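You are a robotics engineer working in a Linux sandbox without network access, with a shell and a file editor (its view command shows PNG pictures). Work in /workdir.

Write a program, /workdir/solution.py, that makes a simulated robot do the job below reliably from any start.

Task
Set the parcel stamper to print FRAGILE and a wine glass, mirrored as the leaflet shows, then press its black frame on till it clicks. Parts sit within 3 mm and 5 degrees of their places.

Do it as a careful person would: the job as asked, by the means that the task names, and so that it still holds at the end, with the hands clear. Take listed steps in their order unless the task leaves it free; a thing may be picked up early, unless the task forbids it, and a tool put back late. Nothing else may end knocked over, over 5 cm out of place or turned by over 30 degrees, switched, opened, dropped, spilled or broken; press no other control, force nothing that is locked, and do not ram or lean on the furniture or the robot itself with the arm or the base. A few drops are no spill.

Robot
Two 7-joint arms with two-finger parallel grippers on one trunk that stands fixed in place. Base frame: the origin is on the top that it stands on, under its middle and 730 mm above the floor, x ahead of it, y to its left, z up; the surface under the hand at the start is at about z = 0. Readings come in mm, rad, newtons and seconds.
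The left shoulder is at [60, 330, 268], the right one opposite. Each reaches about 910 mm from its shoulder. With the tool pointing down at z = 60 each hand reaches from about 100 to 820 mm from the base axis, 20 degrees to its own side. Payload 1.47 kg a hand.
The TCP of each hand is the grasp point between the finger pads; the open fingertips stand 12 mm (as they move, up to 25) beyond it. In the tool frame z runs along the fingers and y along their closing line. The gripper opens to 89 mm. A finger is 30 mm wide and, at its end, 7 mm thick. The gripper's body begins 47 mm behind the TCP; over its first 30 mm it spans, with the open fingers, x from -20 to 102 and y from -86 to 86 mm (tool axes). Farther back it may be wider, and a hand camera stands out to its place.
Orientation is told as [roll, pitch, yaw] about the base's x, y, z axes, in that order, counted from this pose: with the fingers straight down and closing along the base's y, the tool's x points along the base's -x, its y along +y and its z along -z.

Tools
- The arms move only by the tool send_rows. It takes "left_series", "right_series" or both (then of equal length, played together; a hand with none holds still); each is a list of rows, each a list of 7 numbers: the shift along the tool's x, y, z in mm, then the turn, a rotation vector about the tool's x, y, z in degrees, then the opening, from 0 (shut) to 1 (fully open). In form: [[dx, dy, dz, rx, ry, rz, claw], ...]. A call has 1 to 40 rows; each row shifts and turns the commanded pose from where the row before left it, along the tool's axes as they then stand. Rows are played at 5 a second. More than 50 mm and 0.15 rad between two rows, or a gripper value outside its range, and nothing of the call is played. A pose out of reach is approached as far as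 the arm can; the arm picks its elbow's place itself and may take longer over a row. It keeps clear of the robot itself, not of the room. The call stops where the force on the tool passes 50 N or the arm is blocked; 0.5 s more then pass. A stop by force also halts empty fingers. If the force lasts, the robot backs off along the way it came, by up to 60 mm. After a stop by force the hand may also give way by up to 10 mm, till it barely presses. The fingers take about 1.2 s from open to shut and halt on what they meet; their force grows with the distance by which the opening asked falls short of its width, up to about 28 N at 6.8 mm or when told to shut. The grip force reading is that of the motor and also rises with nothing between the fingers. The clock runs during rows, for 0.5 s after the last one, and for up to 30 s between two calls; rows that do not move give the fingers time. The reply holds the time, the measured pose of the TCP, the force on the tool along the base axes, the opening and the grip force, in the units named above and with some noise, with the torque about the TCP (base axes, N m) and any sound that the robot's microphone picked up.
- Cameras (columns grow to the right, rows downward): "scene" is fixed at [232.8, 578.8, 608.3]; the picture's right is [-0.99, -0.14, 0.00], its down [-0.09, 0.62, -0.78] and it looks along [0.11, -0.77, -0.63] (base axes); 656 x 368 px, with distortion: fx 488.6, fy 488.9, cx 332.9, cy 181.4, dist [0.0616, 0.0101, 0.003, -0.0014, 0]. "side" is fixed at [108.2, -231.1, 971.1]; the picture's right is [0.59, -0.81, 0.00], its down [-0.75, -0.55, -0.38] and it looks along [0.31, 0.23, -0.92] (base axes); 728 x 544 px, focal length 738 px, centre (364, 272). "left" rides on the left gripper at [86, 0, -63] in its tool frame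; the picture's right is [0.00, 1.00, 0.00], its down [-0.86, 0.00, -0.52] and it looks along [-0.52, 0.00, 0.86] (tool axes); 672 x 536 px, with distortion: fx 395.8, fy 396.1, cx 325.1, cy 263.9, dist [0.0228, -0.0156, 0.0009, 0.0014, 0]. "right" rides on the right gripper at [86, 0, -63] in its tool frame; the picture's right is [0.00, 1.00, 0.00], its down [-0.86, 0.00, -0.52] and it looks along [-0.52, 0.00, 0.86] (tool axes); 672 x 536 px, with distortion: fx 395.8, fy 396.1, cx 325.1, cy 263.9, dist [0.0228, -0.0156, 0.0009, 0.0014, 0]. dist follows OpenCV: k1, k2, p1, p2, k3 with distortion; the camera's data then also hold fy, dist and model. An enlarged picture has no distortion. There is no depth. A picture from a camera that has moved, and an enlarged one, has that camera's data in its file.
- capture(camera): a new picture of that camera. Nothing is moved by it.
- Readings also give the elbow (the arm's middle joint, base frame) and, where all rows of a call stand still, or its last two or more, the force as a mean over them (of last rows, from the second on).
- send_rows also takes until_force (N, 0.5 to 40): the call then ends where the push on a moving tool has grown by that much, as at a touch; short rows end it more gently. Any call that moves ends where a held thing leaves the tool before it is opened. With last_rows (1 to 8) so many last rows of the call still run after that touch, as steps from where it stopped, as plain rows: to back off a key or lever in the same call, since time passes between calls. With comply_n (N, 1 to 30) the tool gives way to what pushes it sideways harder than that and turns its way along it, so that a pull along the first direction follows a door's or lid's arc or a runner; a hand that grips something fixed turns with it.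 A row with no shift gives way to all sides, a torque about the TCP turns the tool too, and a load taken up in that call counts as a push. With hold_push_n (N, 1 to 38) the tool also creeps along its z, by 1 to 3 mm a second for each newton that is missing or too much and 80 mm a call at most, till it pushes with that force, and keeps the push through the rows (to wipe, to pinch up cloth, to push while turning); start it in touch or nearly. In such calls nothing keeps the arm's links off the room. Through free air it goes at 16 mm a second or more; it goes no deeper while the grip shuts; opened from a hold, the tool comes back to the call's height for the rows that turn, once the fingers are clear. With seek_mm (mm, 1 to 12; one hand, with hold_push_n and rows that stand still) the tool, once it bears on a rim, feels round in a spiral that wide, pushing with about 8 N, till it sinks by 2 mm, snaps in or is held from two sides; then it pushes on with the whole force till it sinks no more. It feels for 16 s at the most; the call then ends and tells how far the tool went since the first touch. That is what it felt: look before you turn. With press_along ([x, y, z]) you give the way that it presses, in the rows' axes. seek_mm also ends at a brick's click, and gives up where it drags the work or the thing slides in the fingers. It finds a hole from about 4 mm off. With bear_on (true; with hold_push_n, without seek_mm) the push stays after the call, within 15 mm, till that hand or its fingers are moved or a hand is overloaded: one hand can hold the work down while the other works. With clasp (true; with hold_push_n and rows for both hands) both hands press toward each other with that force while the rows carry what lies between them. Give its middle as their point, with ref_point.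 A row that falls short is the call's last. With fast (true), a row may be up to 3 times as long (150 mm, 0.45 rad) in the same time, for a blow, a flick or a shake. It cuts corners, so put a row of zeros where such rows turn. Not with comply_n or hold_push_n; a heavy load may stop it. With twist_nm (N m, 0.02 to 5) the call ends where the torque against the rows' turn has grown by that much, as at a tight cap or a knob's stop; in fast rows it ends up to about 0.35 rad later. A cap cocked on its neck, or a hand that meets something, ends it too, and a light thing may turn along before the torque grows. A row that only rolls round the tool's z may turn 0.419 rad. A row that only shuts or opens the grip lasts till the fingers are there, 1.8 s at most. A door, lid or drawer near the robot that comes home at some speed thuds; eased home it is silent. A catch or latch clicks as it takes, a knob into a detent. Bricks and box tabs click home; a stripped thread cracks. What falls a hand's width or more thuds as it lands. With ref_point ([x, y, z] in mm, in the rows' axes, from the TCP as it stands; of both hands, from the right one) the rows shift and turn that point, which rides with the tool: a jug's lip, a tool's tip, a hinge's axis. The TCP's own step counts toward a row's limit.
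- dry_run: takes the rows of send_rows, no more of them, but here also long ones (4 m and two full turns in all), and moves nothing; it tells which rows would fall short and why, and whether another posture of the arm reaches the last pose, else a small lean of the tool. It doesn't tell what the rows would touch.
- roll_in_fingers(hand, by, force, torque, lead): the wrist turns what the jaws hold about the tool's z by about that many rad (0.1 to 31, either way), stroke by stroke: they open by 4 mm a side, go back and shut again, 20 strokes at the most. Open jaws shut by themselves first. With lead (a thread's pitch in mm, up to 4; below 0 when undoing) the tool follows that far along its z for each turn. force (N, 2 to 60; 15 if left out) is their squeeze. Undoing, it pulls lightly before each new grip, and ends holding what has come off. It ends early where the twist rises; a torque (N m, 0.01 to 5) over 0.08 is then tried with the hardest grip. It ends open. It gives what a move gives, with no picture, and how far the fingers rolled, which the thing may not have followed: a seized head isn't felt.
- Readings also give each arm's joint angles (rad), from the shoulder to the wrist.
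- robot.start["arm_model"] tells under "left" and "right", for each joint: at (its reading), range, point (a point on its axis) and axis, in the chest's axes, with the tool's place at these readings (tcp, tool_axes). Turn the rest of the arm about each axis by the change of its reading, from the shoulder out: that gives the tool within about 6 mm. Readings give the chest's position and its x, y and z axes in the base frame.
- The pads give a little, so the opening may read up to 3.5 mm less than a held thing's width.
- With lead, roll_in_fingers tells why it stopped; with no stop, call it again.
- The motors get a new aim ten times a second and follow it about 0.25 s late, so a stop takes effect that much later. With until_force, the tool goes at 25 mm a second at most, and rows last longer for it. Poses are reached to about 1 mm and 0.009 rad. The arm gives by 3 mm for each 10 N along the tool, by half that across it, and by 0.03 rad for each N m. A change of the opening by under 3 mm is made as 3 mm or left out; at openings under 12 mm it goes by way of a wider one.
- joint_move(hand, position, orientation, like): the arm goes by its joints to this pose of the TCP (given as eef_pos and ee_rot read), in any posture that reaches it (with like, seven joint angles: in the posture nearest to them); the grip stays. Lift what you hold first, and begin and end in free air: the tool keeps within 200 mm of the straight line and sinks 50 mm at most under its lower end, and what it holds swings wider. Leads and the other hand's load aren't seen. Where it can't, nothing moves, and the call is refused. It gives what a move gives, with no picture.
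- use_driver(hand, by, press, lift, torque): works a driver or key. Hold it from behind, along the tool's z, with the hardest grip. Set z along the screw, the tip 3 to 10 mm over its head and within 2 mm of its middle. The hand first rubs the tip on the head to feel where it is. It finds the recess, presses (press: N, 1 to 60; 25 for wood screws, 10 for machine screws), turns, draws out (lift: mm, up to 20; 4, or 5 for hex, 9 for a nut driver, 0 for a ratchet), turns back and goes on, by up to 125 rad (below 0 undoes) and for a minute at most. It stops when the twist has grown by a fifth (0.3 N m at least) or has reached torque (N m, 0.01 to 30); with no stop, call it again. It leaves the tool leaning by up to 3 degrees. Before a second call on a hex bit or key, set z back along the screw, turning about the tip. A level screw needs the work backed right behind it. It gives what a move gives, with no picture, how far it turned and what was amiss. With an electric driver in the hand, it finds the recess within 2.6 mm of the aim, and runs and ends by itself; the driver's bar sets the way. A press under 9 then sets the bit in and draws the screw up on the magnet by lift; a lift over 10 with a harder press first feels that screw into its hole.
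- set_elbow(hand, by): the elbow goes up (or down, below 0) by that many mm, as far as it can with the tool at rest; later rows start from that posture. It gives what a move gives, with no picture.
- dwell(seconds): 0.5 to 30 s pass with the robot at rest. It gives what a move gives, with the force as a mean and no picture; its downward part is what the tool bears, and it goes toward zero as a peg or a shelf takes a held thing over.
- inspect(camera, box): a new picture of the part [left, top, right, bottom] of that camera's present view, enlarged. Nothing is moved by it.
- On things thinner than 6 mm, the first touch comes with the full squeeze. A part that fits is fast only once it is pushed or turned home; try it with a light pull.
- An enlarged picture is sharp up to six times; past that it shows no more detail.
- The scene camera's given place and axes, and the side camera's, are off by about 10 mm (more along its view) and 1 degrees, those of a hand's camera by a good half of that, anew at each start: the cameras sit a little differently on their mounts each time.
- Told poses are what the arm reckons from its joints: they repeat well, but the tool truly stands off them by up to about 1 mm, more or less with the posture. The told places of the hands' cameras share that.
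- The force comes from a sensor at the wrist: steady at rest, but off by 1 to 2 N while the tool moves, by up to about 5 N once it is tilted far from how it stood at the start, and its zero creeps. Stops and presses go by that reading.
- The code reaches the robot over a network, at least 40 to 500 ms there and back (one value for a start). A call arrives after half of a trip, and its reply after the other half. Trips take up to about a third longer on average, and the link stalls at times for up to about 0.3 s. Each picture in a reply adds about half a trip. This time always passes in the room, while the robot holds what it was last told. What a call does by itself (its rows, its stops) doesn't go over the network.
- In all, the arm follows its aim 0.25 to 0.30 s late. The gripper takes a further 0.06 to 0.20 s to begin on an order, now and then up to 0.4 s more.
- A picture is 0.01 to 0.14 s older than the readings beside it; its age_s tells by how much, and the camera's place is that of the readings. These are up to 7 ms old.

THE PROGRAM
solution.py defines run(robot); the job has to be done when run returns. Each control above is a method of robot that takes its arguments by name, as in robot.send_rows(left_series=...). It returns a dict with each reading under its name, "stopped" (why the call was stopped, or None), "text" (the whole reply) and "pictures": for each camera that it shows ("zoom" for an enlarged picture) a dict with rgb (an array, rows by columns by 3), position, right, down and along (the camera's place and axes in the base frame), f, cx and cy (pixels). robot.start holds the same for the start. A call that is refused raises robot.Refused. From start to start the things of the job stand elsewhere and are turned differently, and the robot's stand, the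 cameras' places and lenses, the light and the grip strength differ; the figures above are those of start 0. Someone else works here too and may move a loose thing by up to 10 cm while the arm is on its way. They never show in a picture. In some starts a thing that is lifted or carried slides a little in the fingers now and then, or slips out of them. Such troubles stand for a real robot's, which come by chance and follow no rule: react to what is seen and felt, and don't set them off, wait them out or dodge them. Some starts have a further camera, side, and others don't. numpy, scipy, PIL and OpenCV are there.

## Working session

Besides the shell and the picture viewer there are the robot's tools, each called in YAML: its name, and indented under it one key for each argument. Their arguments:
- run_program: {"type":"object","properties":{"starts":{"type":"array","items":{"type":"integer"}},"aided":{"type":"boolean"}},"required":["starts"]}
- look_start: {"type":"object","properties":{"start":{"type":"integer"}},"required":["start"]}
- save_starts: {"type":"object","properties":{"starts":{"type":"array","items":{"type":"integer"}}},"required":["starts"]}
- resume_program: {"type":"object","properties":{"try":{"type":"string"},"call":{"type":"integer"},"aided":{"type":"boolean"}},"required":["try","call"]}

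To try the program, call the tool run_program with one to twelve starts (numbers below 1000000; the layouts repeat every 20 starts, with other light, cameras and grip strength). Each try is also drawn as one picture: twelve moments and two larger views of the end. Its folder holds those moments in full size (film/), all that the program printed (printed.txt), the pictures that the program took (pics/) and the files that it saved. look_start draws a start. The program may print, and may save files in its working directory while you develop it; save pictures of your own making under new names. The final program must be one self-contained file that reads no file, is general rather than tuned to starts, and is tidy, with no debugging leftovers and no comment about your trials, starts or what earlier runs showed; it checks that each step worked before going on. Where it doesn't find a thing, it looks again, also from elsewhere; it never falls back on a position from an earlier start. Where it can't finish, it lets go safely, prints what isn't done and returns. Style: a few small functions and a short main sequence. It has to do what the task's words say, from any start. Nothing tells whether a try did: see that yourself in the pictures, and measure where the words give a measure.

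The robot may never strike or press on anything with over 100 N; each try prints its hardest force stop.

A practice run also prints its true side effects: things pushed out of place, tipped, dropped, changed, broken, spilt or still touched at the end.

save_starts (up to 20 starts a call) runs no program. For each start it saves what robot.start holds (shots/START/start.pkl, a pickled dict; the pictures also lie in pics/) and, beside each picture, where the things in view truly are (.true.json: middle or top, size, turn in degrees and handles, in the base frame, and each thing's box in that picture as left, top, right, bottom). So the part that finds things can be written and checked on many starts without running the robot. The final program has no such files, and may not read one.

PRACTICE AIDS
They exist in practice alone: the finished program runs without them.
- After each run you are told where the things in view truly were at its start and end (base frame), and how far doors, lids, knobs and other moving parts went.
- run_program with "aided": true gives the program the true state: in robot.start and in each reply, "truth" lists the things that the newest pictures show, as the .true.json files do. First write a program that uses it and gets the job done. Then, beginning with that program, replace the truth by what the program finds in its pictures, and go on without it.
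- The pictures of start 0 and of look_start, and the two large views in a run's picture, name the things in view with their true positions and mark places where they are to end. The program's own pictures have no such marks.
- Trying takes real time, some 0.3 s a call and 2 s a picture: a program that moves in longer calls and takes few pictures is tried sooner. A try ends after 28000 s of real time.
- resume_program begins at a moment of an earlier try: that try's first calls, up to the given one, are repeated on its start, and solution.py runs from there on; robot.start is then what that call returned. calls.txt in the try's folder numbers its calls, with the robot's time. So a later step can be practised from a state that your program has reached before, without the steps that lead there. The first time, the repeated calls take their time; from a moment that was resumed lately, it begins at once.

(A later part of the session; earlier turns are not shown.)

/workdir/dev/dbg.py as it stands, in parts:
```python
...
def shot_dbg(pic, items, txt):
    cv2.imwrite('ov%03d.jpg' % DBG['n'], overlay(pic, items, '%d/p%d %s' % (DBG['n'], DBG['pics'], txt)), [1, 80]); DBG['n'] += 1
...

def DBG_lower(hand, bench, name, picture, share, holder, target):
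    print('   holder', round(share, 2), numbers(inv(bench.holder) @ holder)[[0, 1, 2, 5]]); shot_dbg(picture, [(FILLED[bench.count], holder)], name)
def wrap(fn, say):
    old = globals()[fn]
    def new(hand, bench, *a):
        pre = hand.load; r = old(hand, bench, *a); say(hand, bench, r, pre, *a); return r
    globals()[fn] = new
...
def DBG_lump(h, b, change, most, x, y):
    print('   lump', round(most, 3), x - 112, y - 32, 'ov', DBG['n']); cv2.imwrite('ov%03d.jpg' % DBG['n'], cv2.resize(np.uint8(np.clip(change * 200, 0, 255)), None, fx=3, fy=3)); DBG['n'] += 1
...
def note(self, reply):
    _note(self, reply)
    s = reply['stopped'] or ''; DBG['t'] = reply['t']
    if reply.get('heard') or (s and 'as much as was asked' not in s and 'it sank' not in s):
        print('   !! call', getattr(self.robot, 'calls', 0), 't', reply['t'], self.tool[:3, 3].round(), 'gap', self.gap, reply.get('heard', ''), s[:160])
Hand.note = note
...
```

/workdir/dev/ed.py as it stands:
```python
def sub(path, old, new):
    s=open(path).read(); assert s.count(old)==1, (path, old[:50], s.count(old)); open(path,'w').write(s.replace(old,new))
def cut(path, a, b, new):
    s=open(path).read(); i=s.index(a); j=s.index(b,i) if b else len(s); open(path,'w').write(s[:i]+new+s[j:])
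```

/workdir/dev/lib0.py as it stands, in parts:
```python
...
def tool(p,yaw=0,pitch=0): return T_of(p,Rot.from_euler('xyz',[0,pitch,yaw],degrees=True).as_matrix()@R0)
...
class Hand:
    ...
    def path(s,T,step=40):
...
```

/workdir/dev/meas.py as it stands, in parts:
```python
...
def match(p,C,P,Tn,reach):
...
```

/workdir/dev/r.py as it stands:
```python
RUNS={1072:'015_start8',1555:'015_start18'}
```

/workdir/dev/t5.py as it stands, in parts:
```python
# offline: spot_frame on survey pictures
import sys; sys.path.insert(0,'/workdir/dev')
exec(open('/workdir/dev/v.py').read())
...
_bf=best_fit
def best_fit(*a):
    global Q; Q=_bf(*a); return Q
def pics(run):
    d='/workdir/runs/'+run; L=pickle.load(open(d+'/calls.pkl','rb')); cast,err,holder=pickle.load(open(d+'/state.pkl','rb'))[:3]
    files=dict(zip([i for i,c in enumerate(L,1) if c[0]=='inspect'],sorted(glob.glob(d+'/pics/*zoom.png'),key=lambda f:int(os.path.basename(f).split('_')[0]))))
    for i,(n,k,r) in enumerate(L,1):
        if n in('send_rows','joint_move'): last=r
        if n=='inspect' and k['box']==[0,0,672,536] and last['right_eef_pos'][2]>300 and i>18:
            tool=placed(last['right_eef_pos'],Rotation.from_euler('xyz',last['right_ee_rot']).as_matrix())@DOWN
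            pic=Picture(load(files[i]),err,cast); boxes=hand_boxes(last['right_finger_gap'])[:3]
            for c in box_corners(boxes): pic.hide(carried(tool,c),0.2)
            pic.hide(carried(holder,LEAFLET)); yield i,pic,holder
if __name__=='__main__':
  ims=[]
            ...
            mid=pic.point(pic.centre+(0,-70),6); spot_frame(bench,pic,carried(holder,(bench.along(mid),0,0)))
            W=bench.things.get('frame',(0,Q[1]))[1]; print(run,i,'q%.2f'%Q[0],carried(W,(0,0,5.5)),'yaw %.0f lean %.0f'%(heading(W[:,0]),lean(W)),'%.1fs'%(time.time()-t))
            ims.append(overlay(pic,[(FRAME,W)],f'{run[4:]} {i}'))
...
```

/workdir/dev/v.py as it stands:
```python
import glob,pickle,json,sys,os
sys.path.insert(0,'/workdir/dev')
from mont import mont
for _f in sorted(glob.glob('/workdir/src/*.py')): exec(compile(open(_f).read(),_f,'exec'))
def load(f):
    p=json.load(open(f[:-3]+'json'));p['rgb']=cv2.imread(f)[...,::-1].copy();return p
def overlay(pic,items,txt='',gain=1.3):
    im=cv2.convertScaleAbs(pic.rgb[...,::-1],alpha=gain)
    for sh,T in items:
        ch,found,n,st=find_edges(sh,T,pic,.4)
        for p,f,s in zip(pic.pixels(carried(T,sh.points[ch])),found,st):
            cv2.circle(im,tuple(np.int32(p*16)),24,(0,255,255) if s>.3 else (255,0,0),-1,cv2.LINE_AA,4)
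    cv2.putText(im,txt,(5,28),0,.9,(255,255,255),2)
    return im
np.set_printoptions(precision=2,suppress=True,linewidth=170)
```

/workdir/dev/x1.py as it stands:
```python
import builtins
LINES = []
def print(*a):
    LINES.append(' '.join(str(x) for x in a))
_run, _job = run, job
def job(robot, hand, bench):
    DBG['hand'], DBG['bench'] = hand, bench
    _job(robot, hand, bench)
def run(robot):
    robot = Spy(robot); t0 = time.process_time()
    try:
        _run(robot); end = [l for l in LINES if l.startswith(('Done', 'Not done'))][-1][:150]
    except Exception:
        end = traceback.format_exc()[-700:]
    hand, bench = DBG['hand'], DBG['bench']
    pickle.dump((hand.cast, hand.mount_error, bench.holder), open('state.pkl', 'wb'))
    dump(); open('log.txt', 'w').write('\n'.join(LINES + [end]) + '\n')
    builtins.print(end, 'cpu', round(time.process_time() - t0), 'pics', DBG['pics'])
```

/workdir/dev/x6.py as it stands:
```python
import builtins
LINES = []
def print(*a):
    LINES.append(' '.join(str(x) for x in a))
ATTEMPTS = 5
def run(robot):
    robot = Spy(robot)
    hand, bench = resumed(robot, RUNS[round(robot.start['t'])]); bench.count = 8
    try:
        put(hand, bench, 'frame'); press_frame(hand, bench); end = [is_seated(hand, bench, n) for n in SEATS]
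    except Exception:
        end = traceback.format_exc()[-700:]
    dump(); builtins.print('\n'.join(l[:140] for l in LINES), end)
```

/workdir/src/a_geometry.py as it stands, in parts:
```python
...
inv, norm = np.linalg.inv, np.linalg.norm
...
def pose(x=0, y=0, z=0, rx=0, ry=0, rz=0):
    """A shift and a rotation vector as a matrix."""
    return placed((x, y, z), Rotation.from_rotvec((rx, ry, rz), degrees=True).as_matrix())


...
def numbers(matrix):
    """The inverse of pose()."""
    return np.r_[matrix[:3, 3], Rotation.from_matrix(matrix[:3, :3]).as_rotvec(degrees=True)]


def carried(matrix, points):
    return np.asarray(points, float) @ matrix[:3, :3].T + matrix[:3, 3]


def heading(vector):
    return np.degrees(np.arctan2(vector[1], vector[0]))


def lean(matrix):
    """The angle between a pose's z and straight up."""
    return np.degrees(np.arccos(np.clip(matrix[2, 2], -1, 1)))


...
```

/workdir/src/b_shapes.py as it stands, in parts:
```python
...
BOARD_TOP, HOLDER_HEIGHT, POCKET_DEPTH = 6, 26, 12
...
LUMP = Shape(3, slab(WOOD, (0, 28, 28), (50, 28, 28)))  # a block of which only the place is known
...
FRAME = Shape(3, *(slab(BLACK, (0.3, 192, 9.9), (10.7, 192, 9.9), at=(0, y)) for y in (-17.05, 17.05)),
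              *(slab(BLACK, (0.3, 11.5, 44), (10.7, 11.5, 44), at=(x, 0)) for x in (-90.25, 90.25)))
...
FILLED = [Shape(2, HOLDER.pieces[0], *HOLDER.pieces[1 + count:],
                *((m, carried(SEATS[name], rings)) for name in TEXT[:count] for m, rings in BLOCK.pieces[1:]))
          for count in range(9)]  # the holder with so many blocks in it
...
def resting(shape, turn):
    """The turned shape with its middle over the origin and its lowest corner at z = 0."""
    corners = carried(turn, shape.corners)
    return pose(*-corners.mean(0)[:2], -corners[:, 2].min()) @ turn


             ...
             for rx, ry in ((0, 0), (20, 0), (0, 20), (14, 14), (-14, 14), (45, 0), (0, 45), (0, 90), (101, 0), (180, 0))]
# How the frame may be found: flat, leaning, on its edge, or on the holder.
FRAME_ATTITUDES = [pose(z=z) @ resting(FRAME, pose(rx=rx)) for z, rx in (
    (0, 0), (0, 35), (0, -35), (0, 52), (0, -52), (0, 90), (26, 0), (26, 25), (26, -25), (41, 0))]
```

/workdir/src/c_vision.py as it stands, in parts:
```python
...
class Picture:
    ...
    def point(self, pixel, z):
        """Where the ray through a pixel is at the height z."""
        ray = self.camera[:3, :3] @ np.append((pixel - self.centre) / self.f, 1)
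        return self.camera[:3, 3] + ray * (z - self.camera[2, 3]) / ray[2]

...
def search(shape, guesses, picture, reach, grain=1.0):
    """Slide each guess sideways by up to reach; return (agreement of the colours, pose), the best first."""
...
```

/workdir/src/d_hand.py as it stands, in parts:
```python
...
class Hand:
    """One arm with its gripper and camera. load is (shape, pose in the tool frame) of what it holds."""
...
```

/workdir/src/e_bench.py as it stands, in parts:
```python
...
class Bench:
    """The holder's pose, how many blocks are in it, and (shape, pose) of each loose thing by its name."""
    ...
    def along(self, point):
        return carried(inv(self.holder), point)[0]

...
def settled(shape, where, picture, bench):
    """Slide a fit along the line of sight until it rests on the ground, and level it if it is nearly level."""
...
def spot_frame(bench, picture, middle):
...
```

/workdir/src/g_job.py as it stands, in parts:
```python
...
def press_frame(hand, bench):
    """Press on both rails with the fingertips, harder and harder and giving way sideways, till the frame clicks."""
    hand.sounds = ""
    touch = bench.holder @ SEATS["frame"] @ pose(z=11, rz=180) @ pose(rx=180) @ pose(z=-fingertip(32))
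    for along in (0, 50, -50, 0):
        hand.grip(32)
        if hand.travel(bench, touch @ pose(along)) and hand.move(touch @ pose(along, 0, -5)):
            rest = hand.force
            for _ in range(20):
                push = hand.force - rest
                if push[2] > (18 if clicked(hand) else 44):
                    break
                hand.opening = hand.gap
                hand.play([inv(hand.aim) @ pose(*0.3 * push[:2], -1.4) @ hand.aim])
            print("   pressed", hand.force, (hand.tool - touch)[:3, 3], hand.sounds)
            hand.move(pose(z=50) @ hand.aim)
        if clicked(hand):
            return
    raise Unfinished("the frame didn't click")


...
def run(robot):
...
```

```bash
cd /workdir; cat > dev/t7.py <<'E'
import sys; sys.path.insert(0,'/workdir/dev')
sys.argv=sys.argv[:1]
src=open('/workdir/dev/t5.py').read().split("if __name__")[0].replace("d+'/state.pkl'","'/workdir/runs/015_start8/state.pkl'").replace(" and i>18","")
exec(src)
for i,pic,holder in pics('021_start8'):
    bench=Bench(); bench.holder=holder
    mid=pic.point(pic.centre+(0,-70),6); middle=carried(holder,(bench.along(mid),0,0))
    guesses = [pose(*middle, rz=yaw) @ FRAME_ATTITUDES[k] for yaw in range(0, 180, 5) for k in (0, 3, 4)]
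    rough = search(FRAME, guesses, pic, 220, 3)[0][1]
    place = pose(*carried(rough, (0, 0, 5))[:2], BOARD_TOP, rz=heading(rough[:, 0]))
    print('pic',i)
    for k,att in enumerate(FRAME_ATTITUDES):
        fam=[place @ pose(rz=turn) @ att for turn in range(-4, 5, 2)]
        s=search(FRAME,fam,pic,20,1.5)[0][0]
        q,W=_bf(FRAME,[fam],pic,20,np.array([6, 6, 6, 5, 2, 4]),1.5)
        print('  ',k,'s%.2f q%.2f'%(s,q),carried(W,(0,0,5.5)),'yaw %.0f lean %.0f'%(heading(W[:,0]),lean(W)), 'low %.1f'%carried(W,FRAME.corners)[:,2].min())
E
python3 dev/t7.py
```

```text
pic 7
   0 s0.26 q0.29 [ 317.94 -177.87   13.23] yaw 90 lean 3 low 6.3
   1 s0.36 q0.49 [ 321.28 -175.88   35.18] yaw 90 lean 45 low 9.0
   2 s0.62 q0.86 [ 320.73 -176.76   22.85] yaw 90 lean 38 low 4.6
   3 s0.63 q0.75 [ 321.82 -175.44   24.45] yaw 90 lean 51 low 0.7
   4 s0.58 q0.79 [ 319.57 -176.63   24.04] yaw 90 lean 44 low 4.7
   5 s0.62 q0.67 [ 311.12 -174.8    35.68] yaw 91 lean 94 low 4.5
   6 s0.15 q0.38 [ 326.3  -175.27   38.77] yaw 90 lean 20 low 23.5
   7 s0.13 q0.39 [ 320.8  -175.86   46.8 ] yaw 90 lean 38 low 24.8
   8 s0.26 q0.36 [ 319.71 -183.2    42.84] yaw 90 lean 23 low 29.4
   9 s0.12 q0.26 [ 330.05 -188.8    58.65] yaw 90 lean 12 low 48.3
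pic 21
   0 s0.57 q0.85 [ 289.68 -176.98    6.84] yaw 96 lean 12 low -4.7
   1 s0.45 q0.77 [ 293.46 -177.85   18.19] yaw 96 lean 27 low 2.5
   2 s0.16 q0.34 [ 291.59 -178.59   26.4 ] yaw 95 lean 33 low 2.5
   3 s0.29 q0.50 [ 292.82 -178.14   19.72] yaw 96 lean 45 low -2.5
   4 s-0.04 q0.38 [ 303.07 -178.58   28.46] yaw 95 lean 56 low 0.9
   5 s0.21 q0.73 [ 307.9  -177.45   12.35] yaw 97 lean 99 low -16.0
   6 s0.45 q0.85 [ 289.93 -177.05    7.83] yaw 96 lean 12 low -2.9
   7 s0.41 q0.74 [ 294.43 -178.77   25.02] yaw 96 lean 14 low 13.8
   8 s0.33 q0.48 [ 296.63 -180.34   42.75] yaw 95 lean 30 low 23.4
   9 s0.40 q0.61 [ 291.09 -177.24   15.69] yaw 96 lean 8 low 3.5
pic 36
   0 s0.54 q0.77 [ 273.22 -178.46    6.93] yaw 98 lean 12 low -6.4
   1 s0.46 q0.75 [ 277.48 -178.57   16.87] yaw 98 lean 31 low 0.6
   2 s0.15 q0.52 [ 277.78 -179.52   25.63] yaw 97 lean 24 low 6.5
   3 s0.36 q0.47 [ 275.9  -178.74   17.93] yaw 98 lean 42 low -1.5
   4 s-0.03 q0.29 [ 284.46 -179.29   30.31] yaw 97 lean 50 low 1.4
   5 s0.13 q0.28 [ 290.35 -177.86   36.43] yaw 97 lean 86 low 12.4
   6 s0.40 q0.68 [ 274.97 -178.55   15.64] yaw 98 lean 10 low 1.3
   7 s0.34 q0.68 [ 278.68 -172.77   27.41] yaw 98 lean 14 low 15.3
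   8 s0.28 q0.46 [ 281.65 -180.81   41.12] yaw 97 lean 28 low 20.7
   9 s0.32 q0.56 [ 282.9  -181.18   45.59] yaw 98 lean 2 low 38.2
pic 45
   0 s0.55 q0.79 [ 273.5  -178.96    7.83] yaw 98 lean 11 low -1.9
   1 s0.45 q0.72 [ 277.48 -178.54   18.33] yaw 98 lean 30 low 2.7
   2 s0.15 q0.47 [ 275.86 -178.92   19.1 ] yaw 98 lean 21 low 5.8
   3 s0.33 q0.44 [ 277.96 -179.13   24.33] yaw 98 lean 48 low 4.1
   4 s-0.05 q0.24 [ 270.87 -180.14   26.  ] yaw 97 lean 50 low 4.1
   5 s0.14 q0.26 [ 269.79 -180.05   28.91] yaw 98 lean 86 low 6.4
   6 s0.39 q0.79 [ 274.08 -178.86    8.87] yaw 98 lean 14 low -1.8
   7 s0.33 q0.73 [ 279.39 -182.28   26.8 ] yaw 98 lean 13 low 16.7
   8 s0.28 q0.40 [ 282.26 -184.47   44.87] yaw 97 lean 29 low 28.7
   9 s0.30 q0.52 [ 282.71 -185.86   45.46] yaw 98 lean 0 low 40.1
pic 60
   0 s0.52 q0.65 [ 255.35 -180.57   11.21] yaw 98 lean 11 low -0.0
   1 s0.45 q0.63 [ 256.35 -179.96   14.69] yaw 98 lean 19 low -2.2
   2 s0.10 q0.41 [ 257.9  -180.45   20.53] yaw 97 lean 26 low 5.0
   3 s0.33 q0.44 [ 256.95 -180.96   19.38] yaw 97 lean 45 low -2.2
   4 s0.13 q0.17 [ 235.48 -183.58   26.54] yaw 98 lean 52 low 5.7
   5 s0.17 q0.21 [ 236.42 -166.16   28.93] yaw 98 lean 92 low 2.6
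   6 s0.38 q0.51 [ 262.38 -173.44   43.41] yaw 97 lean 3 low 36.2
   7 s0.31 q0.67 [ 259.75 -178.14   26.37] yaw 97 lean 15 low 14.4
   8 s0.25 q0.36 [ 262.8  -173.98   44.87] yaw 97 lean 28 low 28.2
   9 s0.30 q0.51 [ 262.85 -173.11   45.28] yaw 97 lean 2 low 38.9
```

```bash
cd /workdir; python3 - <<'E'
import cv2,numpy as np
a=cv2.imread('runs/021_start8/pics/805_zoom.png'); b=cv2.imread('runs/021_start8/ov002.jpg'); c=cv2.imread('runs/021_start8/pics/830_zoom.png')
print(a.shape)
f=lambda im: cv2.resize(im[130:350,200:370],None,fx=3,fy=3,interpolation=cv2.INTER_CUBIC)
im=np.hstack([cv2.convertScaleAbs(f(a),alpha=1.5),f(b),cv2.resize(cv2.convertScaleAbs(c[:,150:550],alpha=1.5),(493,660))])
cv2.imwrite('dev/m1.png',im)
E
ls runs/021_start8/film; cat runs/021_start8/calls.txt | tail -3
```

```text
(538, 672, 3)
00_1070s.png
01_1070s.png
02_1070s.png
03_1128s.png
04_1128s.png
05_1128s.png
06_1128s.png
07_1128s.png
08_1128s.png
09_1177s.png
10_1177s.png
11_1177s.png
794 1174.6 s send_rows
795 1176.3 s send_rows
796 1177.3 s send_rows
```

View /workdir/dev/m1.png

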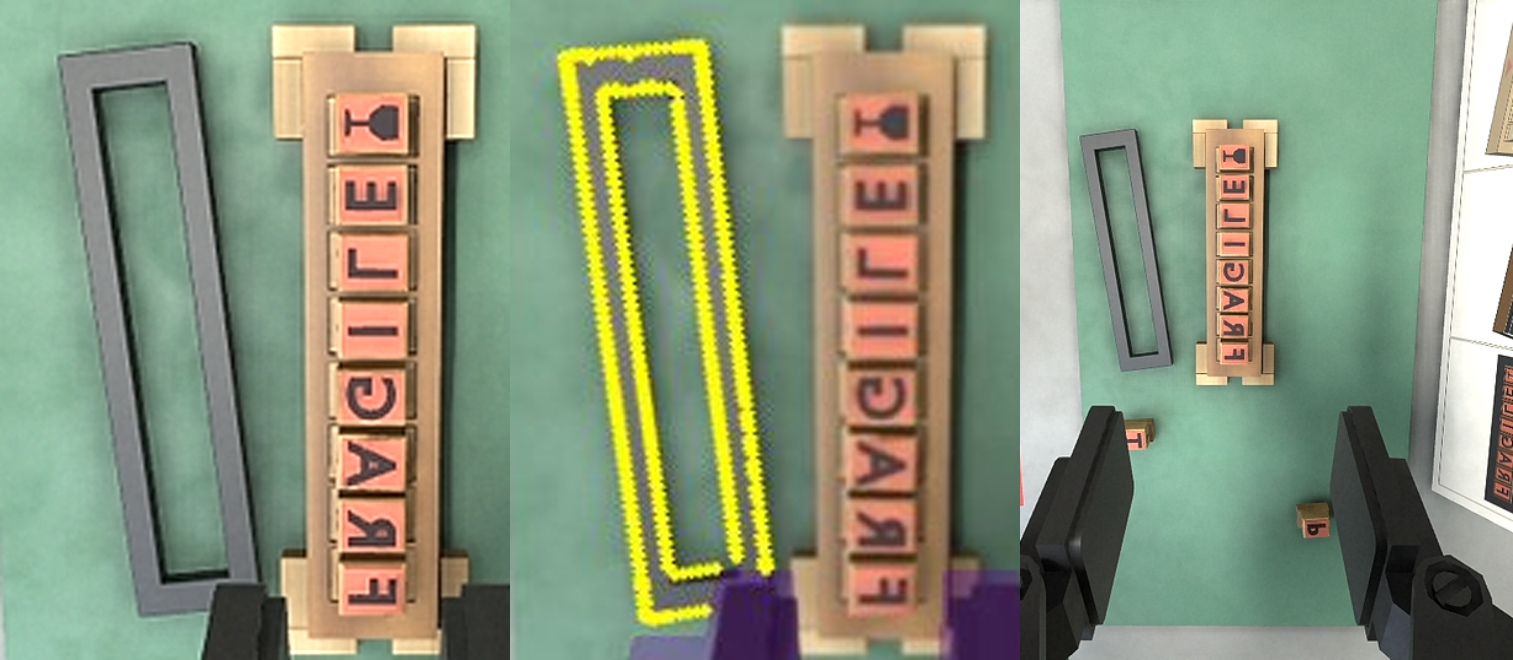

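```bash
cd /workdir; cat > dev/t7.py <<'E'
import sys; sys.path.insert(0,'/workdir/dev')
A=sys.argv[1:]; sys.argv=sys.argv[:1]
src=open('/workdir/dev/t5.py').read().split("if __name__")[0].replace("d+'/state.pkl'","(d+'/state.pkl').replace('021','015').replace('020','015')").replace(" and i>18"," and (i>18 or run>'02')")
exec(src)
from multiprocessing import Pool
def one(run):
  out=[]
  for i,pic,holder in pics(run):
    bench=Bench(); bench.holder=holder
    mid=pic.point(pic.centre+(0,-70),6); middle=carried(holder,(bench.along(mid),0,0))
    guesses = [pose(*middle, rz=yaw) @ FRAME_ATTITUDES[k] for yaw in range(0, 180, 5) for k in (0, 3, 4)]
    rough = search(FRAME, guesses, pic, 220, 3)[0][1]
    place = pose(*carried(rough, (0, 0, 5))[:2], BOARD_TOP, rz=heading(rough[:, 0]))
    fams=[[place @ pose(rz=turn) @ att for turn in range(-4, 5, 2)] for att in FRAME_ATTITUDES]
    q0,W0=_bf(FRAME,fams[:1],pic,20,np.array([6, 6, 2, .3, .3, 4]),1.5)
    q,W=_bf(FRAME,fams[1:],pic,20,np.array([6, 6, 6, 5, 2, 4]),1.5)
    if max(q,q0)>.45: out.append('%s %4d flat %.2f %s lean %.0f | other %.2f %s lean %.0f'%(run[1:],i,q0,carried(inv(holder)@W0,(0,0,5.5)).round(),lean(W0),q,carried(inv(holder)@W,(0,0,5.5)).round(),lean(W)))
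  return out
with Pool(6) as p:
    for o in p.map(one,A): print('\n'.join(o[:9]))
E
nproc; OMP_NUM_THREADS=1 python3 dev/t7.py 021_start8 020_start18 015_start8 015_start18 014_start5 014_start17 014_start1 014_start9 015_start0 2>&1 | cut -c1-130
```

```text
2
21_start8    7 flat 0.33 [ -4. -44.   6.] lean 1 | other 0.86 [ -5. -41.  17.] lean 38
21_start8   21 flat 0.73 [ -5. -70.   6.] lean 1 | other 0.85 [ -4. -72.   2.] lean 12
21_start8   36 flat 0.59 [ -3. -87.   6.] lean 0 | other 0.75 [ -3. -84.  11.] lean 31
21_start8   45 flat 0.79 [ -3. -86.   7.] lean 0 | other 0.79 [ -3. -88.   3.] lean 14
21_start8   60 flat 0.58 [  -1. -106.    6.] lean 0 | other 0.67 [  -3. -102.   20.] lean 15
20_start18    7 flat 0.28 [ 4. 26.  5.] lean 0 | other 0.91 [ 3. 34. 19.] lean 51
20_start18   21 flat 0.59 [ 3. 53.  6.] lean 1 | other 0.79 [ 3. 53. 11.] lean 19
15_start8   20 flat 0.86 [-53.  99.   7.] lean 1 | other 0.79 [-54.  99.  10.] lean 4
15_start8   32 flat 0.83 [-53.  99.   5.] lean 0 | other 0.75 [-52.  98.   7.] lean 41
15_start8   57 flat 0.84 [-54.  99.   6.] lean 0 | other 0.77 [-54.  98.  11.] lean 4
15_start8   73 flat 0.73 [-54.  99.   6.] lean 0 | other 0.70 [-55.  97.  14.] lean 3
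15_start8   98 flat 0.77 [-54.  99.   5.] lean 0 | other 0.77 [-54.  98.  10.] lean 3
15_start8  141 flat 0.86 [-54.  99.   6.] lean 0 | other 0.80 [-55.  99.  10.] lean 3
15_start8  167 flat 0.74 [-54. 100.   5.] lean 0 | other 0.77 [-54.  98.  11.] lean 4
15_start8  184 flat 0.86 [-53.  99.   6.] lean 1 | other 0.82 [-52.  99.   9.] lean 3
15_start8  226 flat 0.69 [-54.  99.   7.] lean 0 | other 0.80 [-53.  98.  12.] lean 6
15_start18   20 flat 0.87 [ -1. 101.   6.] lean 1 | other 0.80 [ -0. 100.   9.] lean 3
15_start18   32 flat 0.84 [ -1. 101.   5.] lean 0 | other 0.71 [ -0. 100.  10.] lean 5
15_start18   56 flat 0.78 [ -2. 101.   5.] lean 0 | other 0.72 [ -1. 100.  10.] lean 3
15_start18   72 flat 0.80 [ -2. 101.   5.] lean 0 | other 0.74 [ -1. 100.   9.] lean 3
15_start18   82 flat 0.80 [ -2. 101.   5.] lean 0 | other 0.73 [ -1. 100.   9.] lean 3
15_start18  103 flat 0.18 [-74. 177.   5.] lean 0 | other 0.56 [-53. 163.  23.] lean 94
15_start18  128 flat 0.23 [-66. 179.   6.] lean 0 | other 0.60 [-37. 163.  23.] lean 94
15_start18  149 flat 0.78 [ -2. 102.   6.] lean 0 | other 0.72 [ -2. 101.  12.] lean 5
15_start18  170 flat 0.21 [-71. 179.   5.] lean 0 | other 0.51 [-51. 163.  23.] lean 94
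14_start5   20 flat 0.88 [-14. 107.   4.] lean 0 | other 0.81 [-14. 106.   6.] lean 1
14_start5   33 flat 0.21 [-110.  179.    5.] lean 0 | other 0.57 [-132.  162.   22.] lean 91
14_start5   54 flat 0.80 [-14. 106.   6.] lean 0 | other 0.68 [-14. 104.  13.] lean 30
14_start5  102 flat 0.80 [-15. 106.   6.] lean 0 | other 0.78 [-14. 105.  11.] lean 3
14_start5  128 flat 0.75 [-14. 108.   5.] lean 0 | other 0.77 [-14. 106.  11.] lean 32
14_start5  245 flat 0.84 [-15. 106.   6.] lean 0 | other 0.79 [-14. 105.  12.] lean 4
14_start5  363 flat 0.87 [ -4. 101.   4.] lean 0 | other 0.80 [ -3. 100.   7.] lean 2
14_start17   20 flat 0.86 [  0. 100.   5.] lean 0 | other 0.79 [-1. 99.  9.] lean 3
14_start17   33 flat 0.72 [ -2. 101.   6.] lean 0 | other 0.74 [ -1. 100.  12.] lean 4
14_start17  118 flat 0.71 [  1. 101.   6.] lean 0 | other 0.74 [-0. 99. 12.] lean 4
14_start17  135 flat 0.87 [  0. 100.   6.] lean 0 | other 0.79 [ 1. 99.  8.] lean 2
14_start17  220 flat 0.26 [-159.  179.    6.] lean 0 | other 0.46 [-154.  159.   20.] lean 58
14_start17  330 flat 0.86 [ 0. 99.  5.] lean 0 | other 0.80 [ 1. 99.  9.] lean 2
14_start1   20 flat 0.80 [-54.  88.   7.] lean 0 | other 0.78 [-54.  88.   8.] lean 26
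14_start1   34 flat 0.83 [-55.  87.   4.] lean 0 | other 0.75 [-53.  86.   6.] lean 31
14_start1   77 flat 0.67 [-55.  89.   6.] lean 0 | other 0.74 [-55.  88.  10.] lean 4
14_start9   20 flat 0.86 [  1. 100.   5.] lean 0 | other 0.79 [ -0. 100.   8.] lean 2
14_start9   33 flat 0.24 [-134.  178.    5.] lean 0 | other 0.56 [-141.  161.   22.] lean 88
14_start9   99 flat 0.72 [  1. 100.   5.] lean 0 | other 0.74 [-0. 98. 12.] lean 33
14_start9  128 flat 0.80 [  0. 101.   4.] lean 0 | other 0.78 [  0. 100.   5.] lean 31
14_start9  154 flat 0.26 [ 21. 177.   5.] lean 0 | other 0.65 [ 14. 161.  22.] lean 91
15_start0   20 flat 0.88 [ -0. 101.   5.] lean 0 | other 0.81 [ -2. 100.  10.] lean 2
15_start0   33 flat 0.30 [-146.  175.    5.] lean 0 | other 0.46 [-116.  161.   25.] lean 94
15_start0   57 flat 0.82 [ -1. 100.   6.] lean 0 | other 0.74 [-1. 99.  9.] lean 33
15_start0   60 flat 0.86 [ -0. 100.   6.] lean 0 | other 0.81 [-1. 99. 10.] lean 2
15_start0   66 flat 0.25 [-141.  177.    6.] lean 0 | other 0.48 [-115.  162.   24.] lean 95
15_start0   69 flat 0.81 [  0. 101.   5.] lean 0 | other 0.80 [  0. 100.   8.] lean 32
15_start0   72 flat 0.79 [ -0. 100.   5.] lean 0 | other 0.73 [-0. 99.  7.] lean 31
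15_start0   93 flat 0.79 [ -0. 100.   6.] lean 0 | other 0.78 [ 1. 99.  9.] lean 33
15_start0  135 flat 0.81 [ -1. 100.   6.] lean 0 | other 0.75 [-1. 99. 10.] lean 32
```

```bash
cd /workdir; python3 - <<'E'
import sys; sys.path.insert(0,'dev')
from ed import sub
sub('src/b_shapes.py','''# How the frame may be found: flat, leaning, on its edge, or on the holder.
FRAME_ATTITUDES = [pose(z=z) @ resting(FRAME, pose(rx=rx)) for z, rx in (
    (0, 0), (0, 35), (0, -35), (0, 52), (0, -52), (0, 90), (26, 0), (26, 25), (26, -25), (41, 0))]''',
'''# How the frame may be found: level on the board, the holder or the blocks; else leaning on them, or on its edge.
LEVEL = [pose(z=z) for z in (0, 26, 41)]
LEANING = [pose(z=z) @ resting(FRAME, pose(rx=rx)) for z, rx in (
    (0, 52), (0, -52), (0, 35), (0, -35), (0, 90), (26, 25), (26, -25), (12, 0), (35, 0))]''')
sub('src/e_bench.py','''    guesses = [pose(*middle, rz=yaw) @ FRAME_ATTITUDES[k] for yaw in range(0, 180, 5) for k in (0, 3, 4)]
    rough = search(FRAME, guesses, picture, 220, 3)[0][1]
    place = pose(*carried(rough, (0, 0, 5))[:2], BOARD_TOP, rz=heading(rough[:, 0]))
    guesses = [[place @ pose(rz=turn) @ attitude for turn in range(-4, 5, 2)] for attitude in FRAME_ATTITUDES]
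    quality, where = best_fit(FRAME, guesses, picture, 20, np.array([6, 6, 6, 5, 2, 4]), 1.5)
    if quality > 0.55 and (lean(where) < 15 or abs(carried(inv(bench.holder), where[:3, 3])[1]) < 130):
        bench.things["frame"] = FRAME, settled(FRAME, where, picture, bench)
''','''    """Note the frame if the picture shows it. It is taken to lean only where a level one doesn't fit."""
    guesses = [pose(*middle, rz=yaw) @ attitude for yaw in range(0, 180, 5) for attitude in (LEVEL[0], *LEANING[:2])]
    rough = search(FRAME, guesses, picture, 220, 3)[0][1]
    place = pose(*carried(rough, (0, 0, 5))[:2], BOARD_TOP, rz=heading(rough[:, 0]))
    for attitudes, freedom in ((LEVEL, (6, 6, 2, 0.3, 0.3, 4)), (LEANING, (6, 6, 6, 5, 3, 4))):
        guesses = [[place @ pose(rz=turn) @ attitude for turn in range(-4, 5, 2)] for attitude in attitudes]
        quality, where = best_fit(FRAME, guesses, picture, 20, np.array(freedom), 1.5)
        if quality > 0.55 and (lean(where) < 15 or abs(carried(inv(bench.holder), where[:3, 3])[1]) < 130):
            bench.things["frame"] = FRAME, settled(FRAME, where, picture, bench)
            return
''')
E
cat > dev/t7.py <<'E'
import sys; sys.path.insert(0,'/workdir/dev')
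A=sys.argv[1:]; sys.argv=sys.argv[:1]
src=open('/workdir/dev/t5.py').read().split("if __name__")[0].replace("d+'/state.pkl'","(d+'/state.pkl').replace('021','015').replace('020','015')").replace(" and i>18"," and (i>18 or run>'02')")
exec(src)
from multiprocessing import Pool
def one(run):
  out=[]
  for i,pic,holder in pics(run):
    bench=Bench(); bench.holder=holder
    mid=pic.point(pic.centre+(0,-70),6); middle=carried(holder,(bench.along(mid),0,0))
    spot_frame(bench,pic,middle)
    W=bench.things.get('frame',(0,None))[1]
    out.append('%d:-'%i if W is None else '%d:%.2f%s/%.0f'%(i,Q[0],str(carried(inv(holder)@W,(0,0,5.5)).round().astype(int).tolist()).replace(' ',''),lean(W)))
  return run+' '+' '.join(out)
with Pool(2) as p:
    for o in p.map(one,A): print(o)
E
OMP_NUM_THREADS=1 python3 dev/t7.py 021_start8 020_start18 015_start8 015_start18 014_start5 014_start17 014_start1 014_start9 015_start0 015_start10
```

```text
021_start8 7:0.86[-4,-41,18]/38 21:0.73[-5,-70,5]/0 36:0.57[-3,-88,5]/0 45:0.79[-3,-86,5]/0 60:0.58[-1,-107,5]/0
020_start18 7:0.91[3,34,21]/51 21:0.59[3,53,5]/0
015_start8 20:0.86[-53,99,5]/0 25:- 32:0.83[-53,99,5]/0 57:0.84[-54,99,5]/0 73:0.72[-53,99,5]/0 98:0.77[-54,99,5]/0 141:0.86[-54,99,5]/0 167:0.74[-54,100,5]/0 184:0.87[-53,100,5]/0 226:0.69[-54,99,5]/0 229:0.87[-54,100,5]/0 232:- 235:0.77[-54,100,5]/0 239:0.71[-55,99,5]/0 242:0.83[-54,99,5]/0 245:- 248:- 269:0.85[-54,99,5]/0 314:0.85[-52,100,5]/0 339:0.83[-52,100,5]/0 366:0.78[-53,100,5]/0 408:0.65[-53,100,5]/0 434:0.83[-52,100,5]/0 476:0.85[-52,99,5]/0 497:0.84[-53,100,5]/0 526:0.87[-52,100,5]/0 552:0.77[-52,100,5]/0 594:0.86[-52,99,5]/0 637:0.81[-52,100,5]/0 659:0.84[-53,100,5]/0 685:0.77[-53,100,5]/0 727:0.87[-5,-41,18]/38 730:0.87[-5,-41,18]/38 733:- 736:- 740:0.80[-4,-41,19]/38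 743:- 746:- 749:-
015_start18 20:0.87[-1,101,5]/0 24:- 32:0.84[-1,101,5]/0 56:0.78[-2,101,5]/0 72:0.80[-2,101,5]/0 82:0.80[-2,101,5]/0 103:- 128:- 149:0.78[-2,103,5]/0 170:- 195:- 220:- 262:0.77[-2,103,5]/0 305:0.81[-2,103,5]/0 325:0.80[-1,103,5]/0 350:- 392:0.85[-2,102,5]/0 412:0.87[-2,103,5]/0 441:0.79[-2,102,5]/0 467:- 492:0.79[-2,102,5]/0 534:0.86[-2,102,5]/0 537:0.86[-1,103,5]/0 540:- 543:- 546:0.77[-2,102,5]/0 549:0.82[-2,103,5]/0 552:- 555:- 569:0.83[-1,102,5]/0 572:0.87[-2,103,5]/0 575:- 578:- 581:0.74[-2,102,5]/0 584:0.69[-2,102,5]/0 587:- 590:- 611:0.79[-2,103,5]/0 653:0.75[-2,103,5]/0 679:0.81[-2,103,5]/0 705:- 748:0.85[-1,103,5]/0 769:0.75[-2,103,5]/0 795:0.76[-2,103,5]/0 837:0.80[-2,103,5]/0 863:0.71[-1,103,5]/0 905:0.89[3,34,21]/51 908:0.86[3,34,20]/51 911:- 914:- 917:0.81[2,34,21]/51 920:- 923:- 926:-
014_start5 20:0.88[-14,106,5]/0 25:- 33:- 54:0.80[-13,107,5]/0 102:0.80[-14,106,5]/0 128:0.75[-14,108,5]/0 245:0.83[-15,106,5]/0 363:0.87[-4,100,5]/0
014_start17 20:0.86[0,100,5]/0 25:- 33:0.85[0,101,5]/0 93:- 118:0.71[1,101,5]/0 135:0.87[0,100,5]/0 220:- 330:0.86[0,100,5]/0
014_start1 20:0.80[-55,88,5]/0 27:- 34:0.82[-55,87,5]/0 77:0.67[-55,89,5]/0
014_start9 20:0.86[1,100,5]/0 23:- 33:- 99:0.72[1,100,5]/0 128:0.80[0,101,5]/0 154:-
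015_start0 20:0.88[0,101,5]/0 24:- 33:- 57:0.84[0,100,5]/0 60:0.86[0,101,5]/0 63:- 66:- 69:0.81[1,101,5]/0 72:0.79[0,100,5]/0 93:0.79[0,100,5]/0 135:0.81[-1,100,5]/0 177:0.83[-1,100,5]/0 202:0.77[0,101,5]/0 228:0.79[-1,100,5]/0 274:0.83[0,100,5]/0 294:0.86[0,100,5]/0 319:0.81[0,100,5]/0 336:0.87[0,100,5]/0 362:0.80[-1,100,5]/0 391:0.78[-1,100,5]/0 412:0.86[0,100,5]/0 432:0.87[0,101,5]/0 458:0.78[-1,100,5]/0 475:0.79[0,100,5]/0 517:0.83[1,101,5]/0 538:0.79[0,100,5]/0 563:0.77[0,100,5]/0 588:0.83[0,100,5]/0
015_start10 20:0.87[-15,108,5]/0 23:- 32:0.76[-14,107,5]/0 57:0.80[-15,108,5]/0 70:0.74[-16,107,5]/0 85:0.77[-16,109,5]/0 106:0.83[-16,110,5]/0 131:0.84[-16,110,5]/0 158:0.78[-17,108,5]/0 200:0.87[-16,110,5]/0 230:0.82[-16,110,5]/0 256:0.79[-17,109,5]/0 299:0.84[-17,110,5]/0 330:0.82[-16,109,5]/0 357:0.78[-17,108,5]/0 399:0.81[-16,110,5]/0 424:0.82[-16,109,5]/0 450:0.83[-16,109,5]/0 475:0.84[-16,110,5]/0 500:0.82[-16,110,5]/0 526:0.84[-16,110,5]/0 552:0.83[-16,110,5]/0 577:0.83[-16,110,5]/0 602:0.83[-16,109,5]/0 627:0.84[-16,110,5]/0 652:0.83[-16,110,5]/0 677:0.84[-16,110,5]/0 702:0.83[-16,110,5]/0 727:0.82[-16,109,5]/0 753:0.84[-16,109,5]/0
```

```bash
cd /workdir; sed -i 's/if quality > 0.55 and (lean(where) < 15/if quality > 0.5 and (lean(where) < 15/' src/e_bench.py; python3 dev/build.py dev/dbg.py dev/r.py dev/x6.py
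```

```text
1107 lines
```

resume_program:
  try: "015_start8"
  call: 724

```text
start 8: the program ran to its end; ended at 1167 s after 76 calls; force stops 0; side effects: none; picture: runs/022_start8/film.png
truly, at the start (base frame, mm): letter f block middle [477.0, 17.0, 21.0], turned 146.0 degrees; letter r block middle [344.0, -413.0, 21.0], turned -25.0 degrees; letter a block middle [302.0, 11.0, 21.0], turned 24.0 degrees; letter g block middle [455.0, -315.0, 21.0], turned 98.0 degrees; letter i block middle [347.0, 141.0, 21.0], turned 34.0 degrees; letter l block middle [335.0, -465.0, 21.0], turned 161.0 degrees; letter e block middle [381.0, 22.0, 21.0], turned -12.0 degrees; wine glass block middle [512.0, -310.0, 21.0], turned -51.0 degrees; retaining frame middle [460.0, -128.0, 12.0], turned -105.0 degrees; type holder middle [362.0, -180.0, 19.0], turned -90.0 degrees; green work board middle [372.0, -180.0, 9.0], turned -90.0 degrees; leaflet middle [637.0, -180.0, 133.0], turned -90.0 degrees; letter t block middle [277.0, -330.0, 21.0], turned -87.0 degrees; letter p block middle [432.0, -410.0, 21.0], turned 94.0 degrees; letter o block middle [302.0, 50.0, 21.0], turned -94.0 degrees; orange t-shirt middle [340.0, 341.0, 31.0], its own corners (two of the hem, then the upper outer ends) [[353.0, 307.0, 7.0], [357.0, 334.0, 1.0], [425.0, 399.0, 1.0], [238.0, 313.0, 1.0]], the middle of its top edge [322.0, 385.0, 2.0], 21% lying open
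truly, at the end (base frame, mm): letter f block middle [362.0, -254.0, 35.0], turned -90.0 degrees; letter r block middle [362.0, -232.0, 35.0], turned -90.0 degrees; letter a block middle [362.0, -211.0, 35.0], turned -90.0 degrees; letter g block middle [362.0, -191.0, 35.0], turned -90.0 degrees; letter i block middle [362.0, -169.0, 35.0], turned 90.0 degrees; letter l block middle [362.0, -148.0, 35.0], turned -90.0 degrees; letter e block middle [362.0, -128.0, 35.0], turned -90.0 degrees; wine glass block middle [362.0, -107.0, 35.0], turned -90.0 degrees; retaining frame middle [362.0, -180.0, 38.0], turned -90.0 degrees; type holder middle [362.0, -180.0, 19.0], turned -90.0 degrees; green work board middle [372.0, -181.0, 9.0], turned -90.0 degrees; letter t block middle [277.0, -331.0, 21.0], turned -87.0 degrees; letter p block middle [432.0, -411.0, 21.0], turned 94.0 degrees; leaflet middle [637.0, -180.0, 133.0], turned -90.0 degrees; red tape gun middle [251.0, 584.0, 29.0], turned 10.0 degrees; letter o block middle [302.0, 49.0, 21.0], turned -94.0 degrees
   seen ['T'] q0.90 [ 278. -331.   21.] -87 lean 0 ov 2
pick frame None t 1101.2 FAILED gap 16.1 at [ 261. -132.   74.] wrist 116 call 17 ov 2
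pick frame ('', 0, 53) t 1121.5 OK gap 44.1 at [ 291. -176.   62.] wrist -58 call 31 ov 4
   load True q0.83 [-2.03 -0.61 26.15  0.09] was [ 0.   -0.   26.53  0.  ] gap 44.1 ov 5
   holder 0.71 [-2.07  0.25  0.42 -0.14]
   first [ 0.19 -0.08  0.23] stopped in row 24 (right hand): the force on the tool changed by as mu
   !! call 63 t 1161.5 [ 362. -182.   68.] gap 33.6 snap 
   pressed [-2.1  0.5 27.5] [-0.25 -0.31 -0.5 ] snap [True, True, True, True, True, True, True, True, True]
```

```bash
cd /workdir; grep -h '!!' runs/01[1-5]*/log.txt | sed -E 's/.*gap [0-9.]+ //' | cut -c1-70 | sed -E 's/[0-9]+/N/g' | sort | uniq -c | sort -rn; grep -c snap runs/01[1-5]*/log.txt; cat dev/build.py; cat dev/x3.py | head -20
```

```text
     21  stopped in row N (right hand): the held thing left the tool; the comm
     13 snap 
      3  stopped in row N (right hand): the held thing left the tool; the com
      2  stopped in row N (right hand): the force on the tool passed its limi
      2  stopped in row N (right hand): the arm was blocked; the commanded pos
runs/011_start1/log.txt:0
runs/011_start11/log.txt:2
runs/011_start12/log.txt:2
runs/011_start14/log.txt:2
runs/011_start17/log.txt:0
runs/011_start19/log.txt:2
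runs/011_start2/log.txt:2
runs/011_start3/log.txt:2
runs/011_start4/log.txt:2
runs/011_start5/log.txt:0
runs/011_start6/log.txt:2
runs/011_start7/log.txt:2
runs/014_start1/log.txt:2
runs/014_start17/log.txt:2
runs/014_start5/log.txt:2
runs/014_start9/log.txt:2
runs/015_start0/log.txt:0
runs/015_start10/log.txt:0
runs/015_start18/log.txt:0
runs/015_start8/log.txt:0
import sys,glob
# usage: build.py [extra dev files...]  -> solution.py
s=''.join(open(f).read() for f in sorted(glob.glob('/workdir/src/*.py')))
for f in sys.argv[1:]: s+='\n\n'+open(f).read()
open('/workdir/solution.py','w').write(s)
compile(s,'solution.py','exec'); print(len(s.splitlines()),'lines')
import builtins
LINES = []
def print(*a):
    LINES.append(' '.join(str(x) for x in a))
def run(robot):
    robot = Spy(robot)
    hand, bench = resumed(robot, RUN); bench.count = 8
    try:
        press_frame(hand, bench); end = [is_seated(hand, bench, n) for n in SEATS]
    except Exception:
        end = traceback.format_exc()[-700:]
    dump(); builtins.print('\n'.join(LINES), end)
```

```bash
cd /workdir; grep -E 'passed its limi|was blocked' runs/01[1-5]*/log.txt | cut -c1-200; python3 - <<'E'
import sys,re; sys.path.insert(0,'dev')
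from ed import sub
for f in ('src/g_job.py','src/e_bench.py'):
    L=[l for l in open(f).read().split('\n') if not re.match(r'\s*(DBG_|print\("   )',l)]
    open(f,'w').write('\n'.join(L))
sub('src/g_job.py','    hand.sounds = ""\n','')
s=open('dev/dbg.py').read()
s=s.replace('''def DBG_lower(hand, bench, name, picture, share, holder, target):
    print('   holder', round(share, 2), numbers(inv(bench.holder) @ holder)[[0, 1, 2, 5]]); shot_dbg(picture, [(FILLED[bench.count], holder)], name)
''','''_refine = refine
def refine(shape, guess, picture, freedom, *a):
    r = _refine(shape, guess, picture, freedom, *a)
    if any(shape is f for f in FILLED) and not a:
        print('   holder', round(r[0], 2), numbers(inv(guess) @ r[1])[[0, 1, 2, 5]]); shot_dbg(picture, [(shape, r[1])], 'holder')
    return r
_play = Hand.play
def play(self, steps, **o):
    r = _play(self, steps, **o)
    if o.get('until_force') in (10, 5) or 'hold_push_n' in o: print('   lower', o, self.tool[:3, 3].round(1), (self.stopped or '')[:90].replace('stopped in row', '').replace('(right hand)', ''))
    return r
Hand.play = play
''')
s=re.sub(r"def DBG_lump.*\n.*\n","wrap('spot_lump', lambda h, b, r, pre, before: print('   lump', [(k, carried(inv(b.holder), w[:3, 3]).round()) for k, (s, w) in b.things.items() if s is LUMP]))\n",s)
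s=s.replace("s[:160])","s[:160], 'F', self.force)")
open('dev/dbg.py','w').write(s)
E
grep -n 'DBG\|print' src/*.py; python3 dev/build.py dev/dbg.py dev/x1.py
```

```text
runs/011_start5/log.txt:   !! call 65 t 90.9 [ 422. -596.   99.] gap 30.0  stopped in row 12 (right hand): the force on the tool passed its limit at 109 N (the readings are from after the stop); the c
runs/011_start5/log.txt:   !! call 66 t 91.9 [ 422. -594.  104.] gap 30.0  stopped in row 2 (right hand): the arm was blocked; the commanded pose is now the measured one
runs/011_start5/log.txt:   !! call 77 t 105.8 [ 422. -592.   99.] gap 30.0  stopped in row 12 (right hand): the force on the tool passed its limit at 50 N (the readings are from after the stop); the c
runs/011_start5/log.txt:   !! call 78 t 107.0 [ 422. -591.  128.] gap 30.0  stopped in row 3 (right hand): the arm was blocked; the commanded pose is now the measured one
src/g_job.py:119:        print("Done: FRAGILE and the wine glass are set, and the frame has clicked.")
src/g_job.py:121:        print(f"Not done, as {trouble}. Still to do: {', '.join(TEXT[bench.count:] + ['frame'])}.")
1112 lines
```

```bash
cd /workdir; python3 dev/build.py dev/dbg.py dev/x1.py; ls runs | tail -3
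```

```text
1112 lines
020_start18
021_start8
022_start8
```

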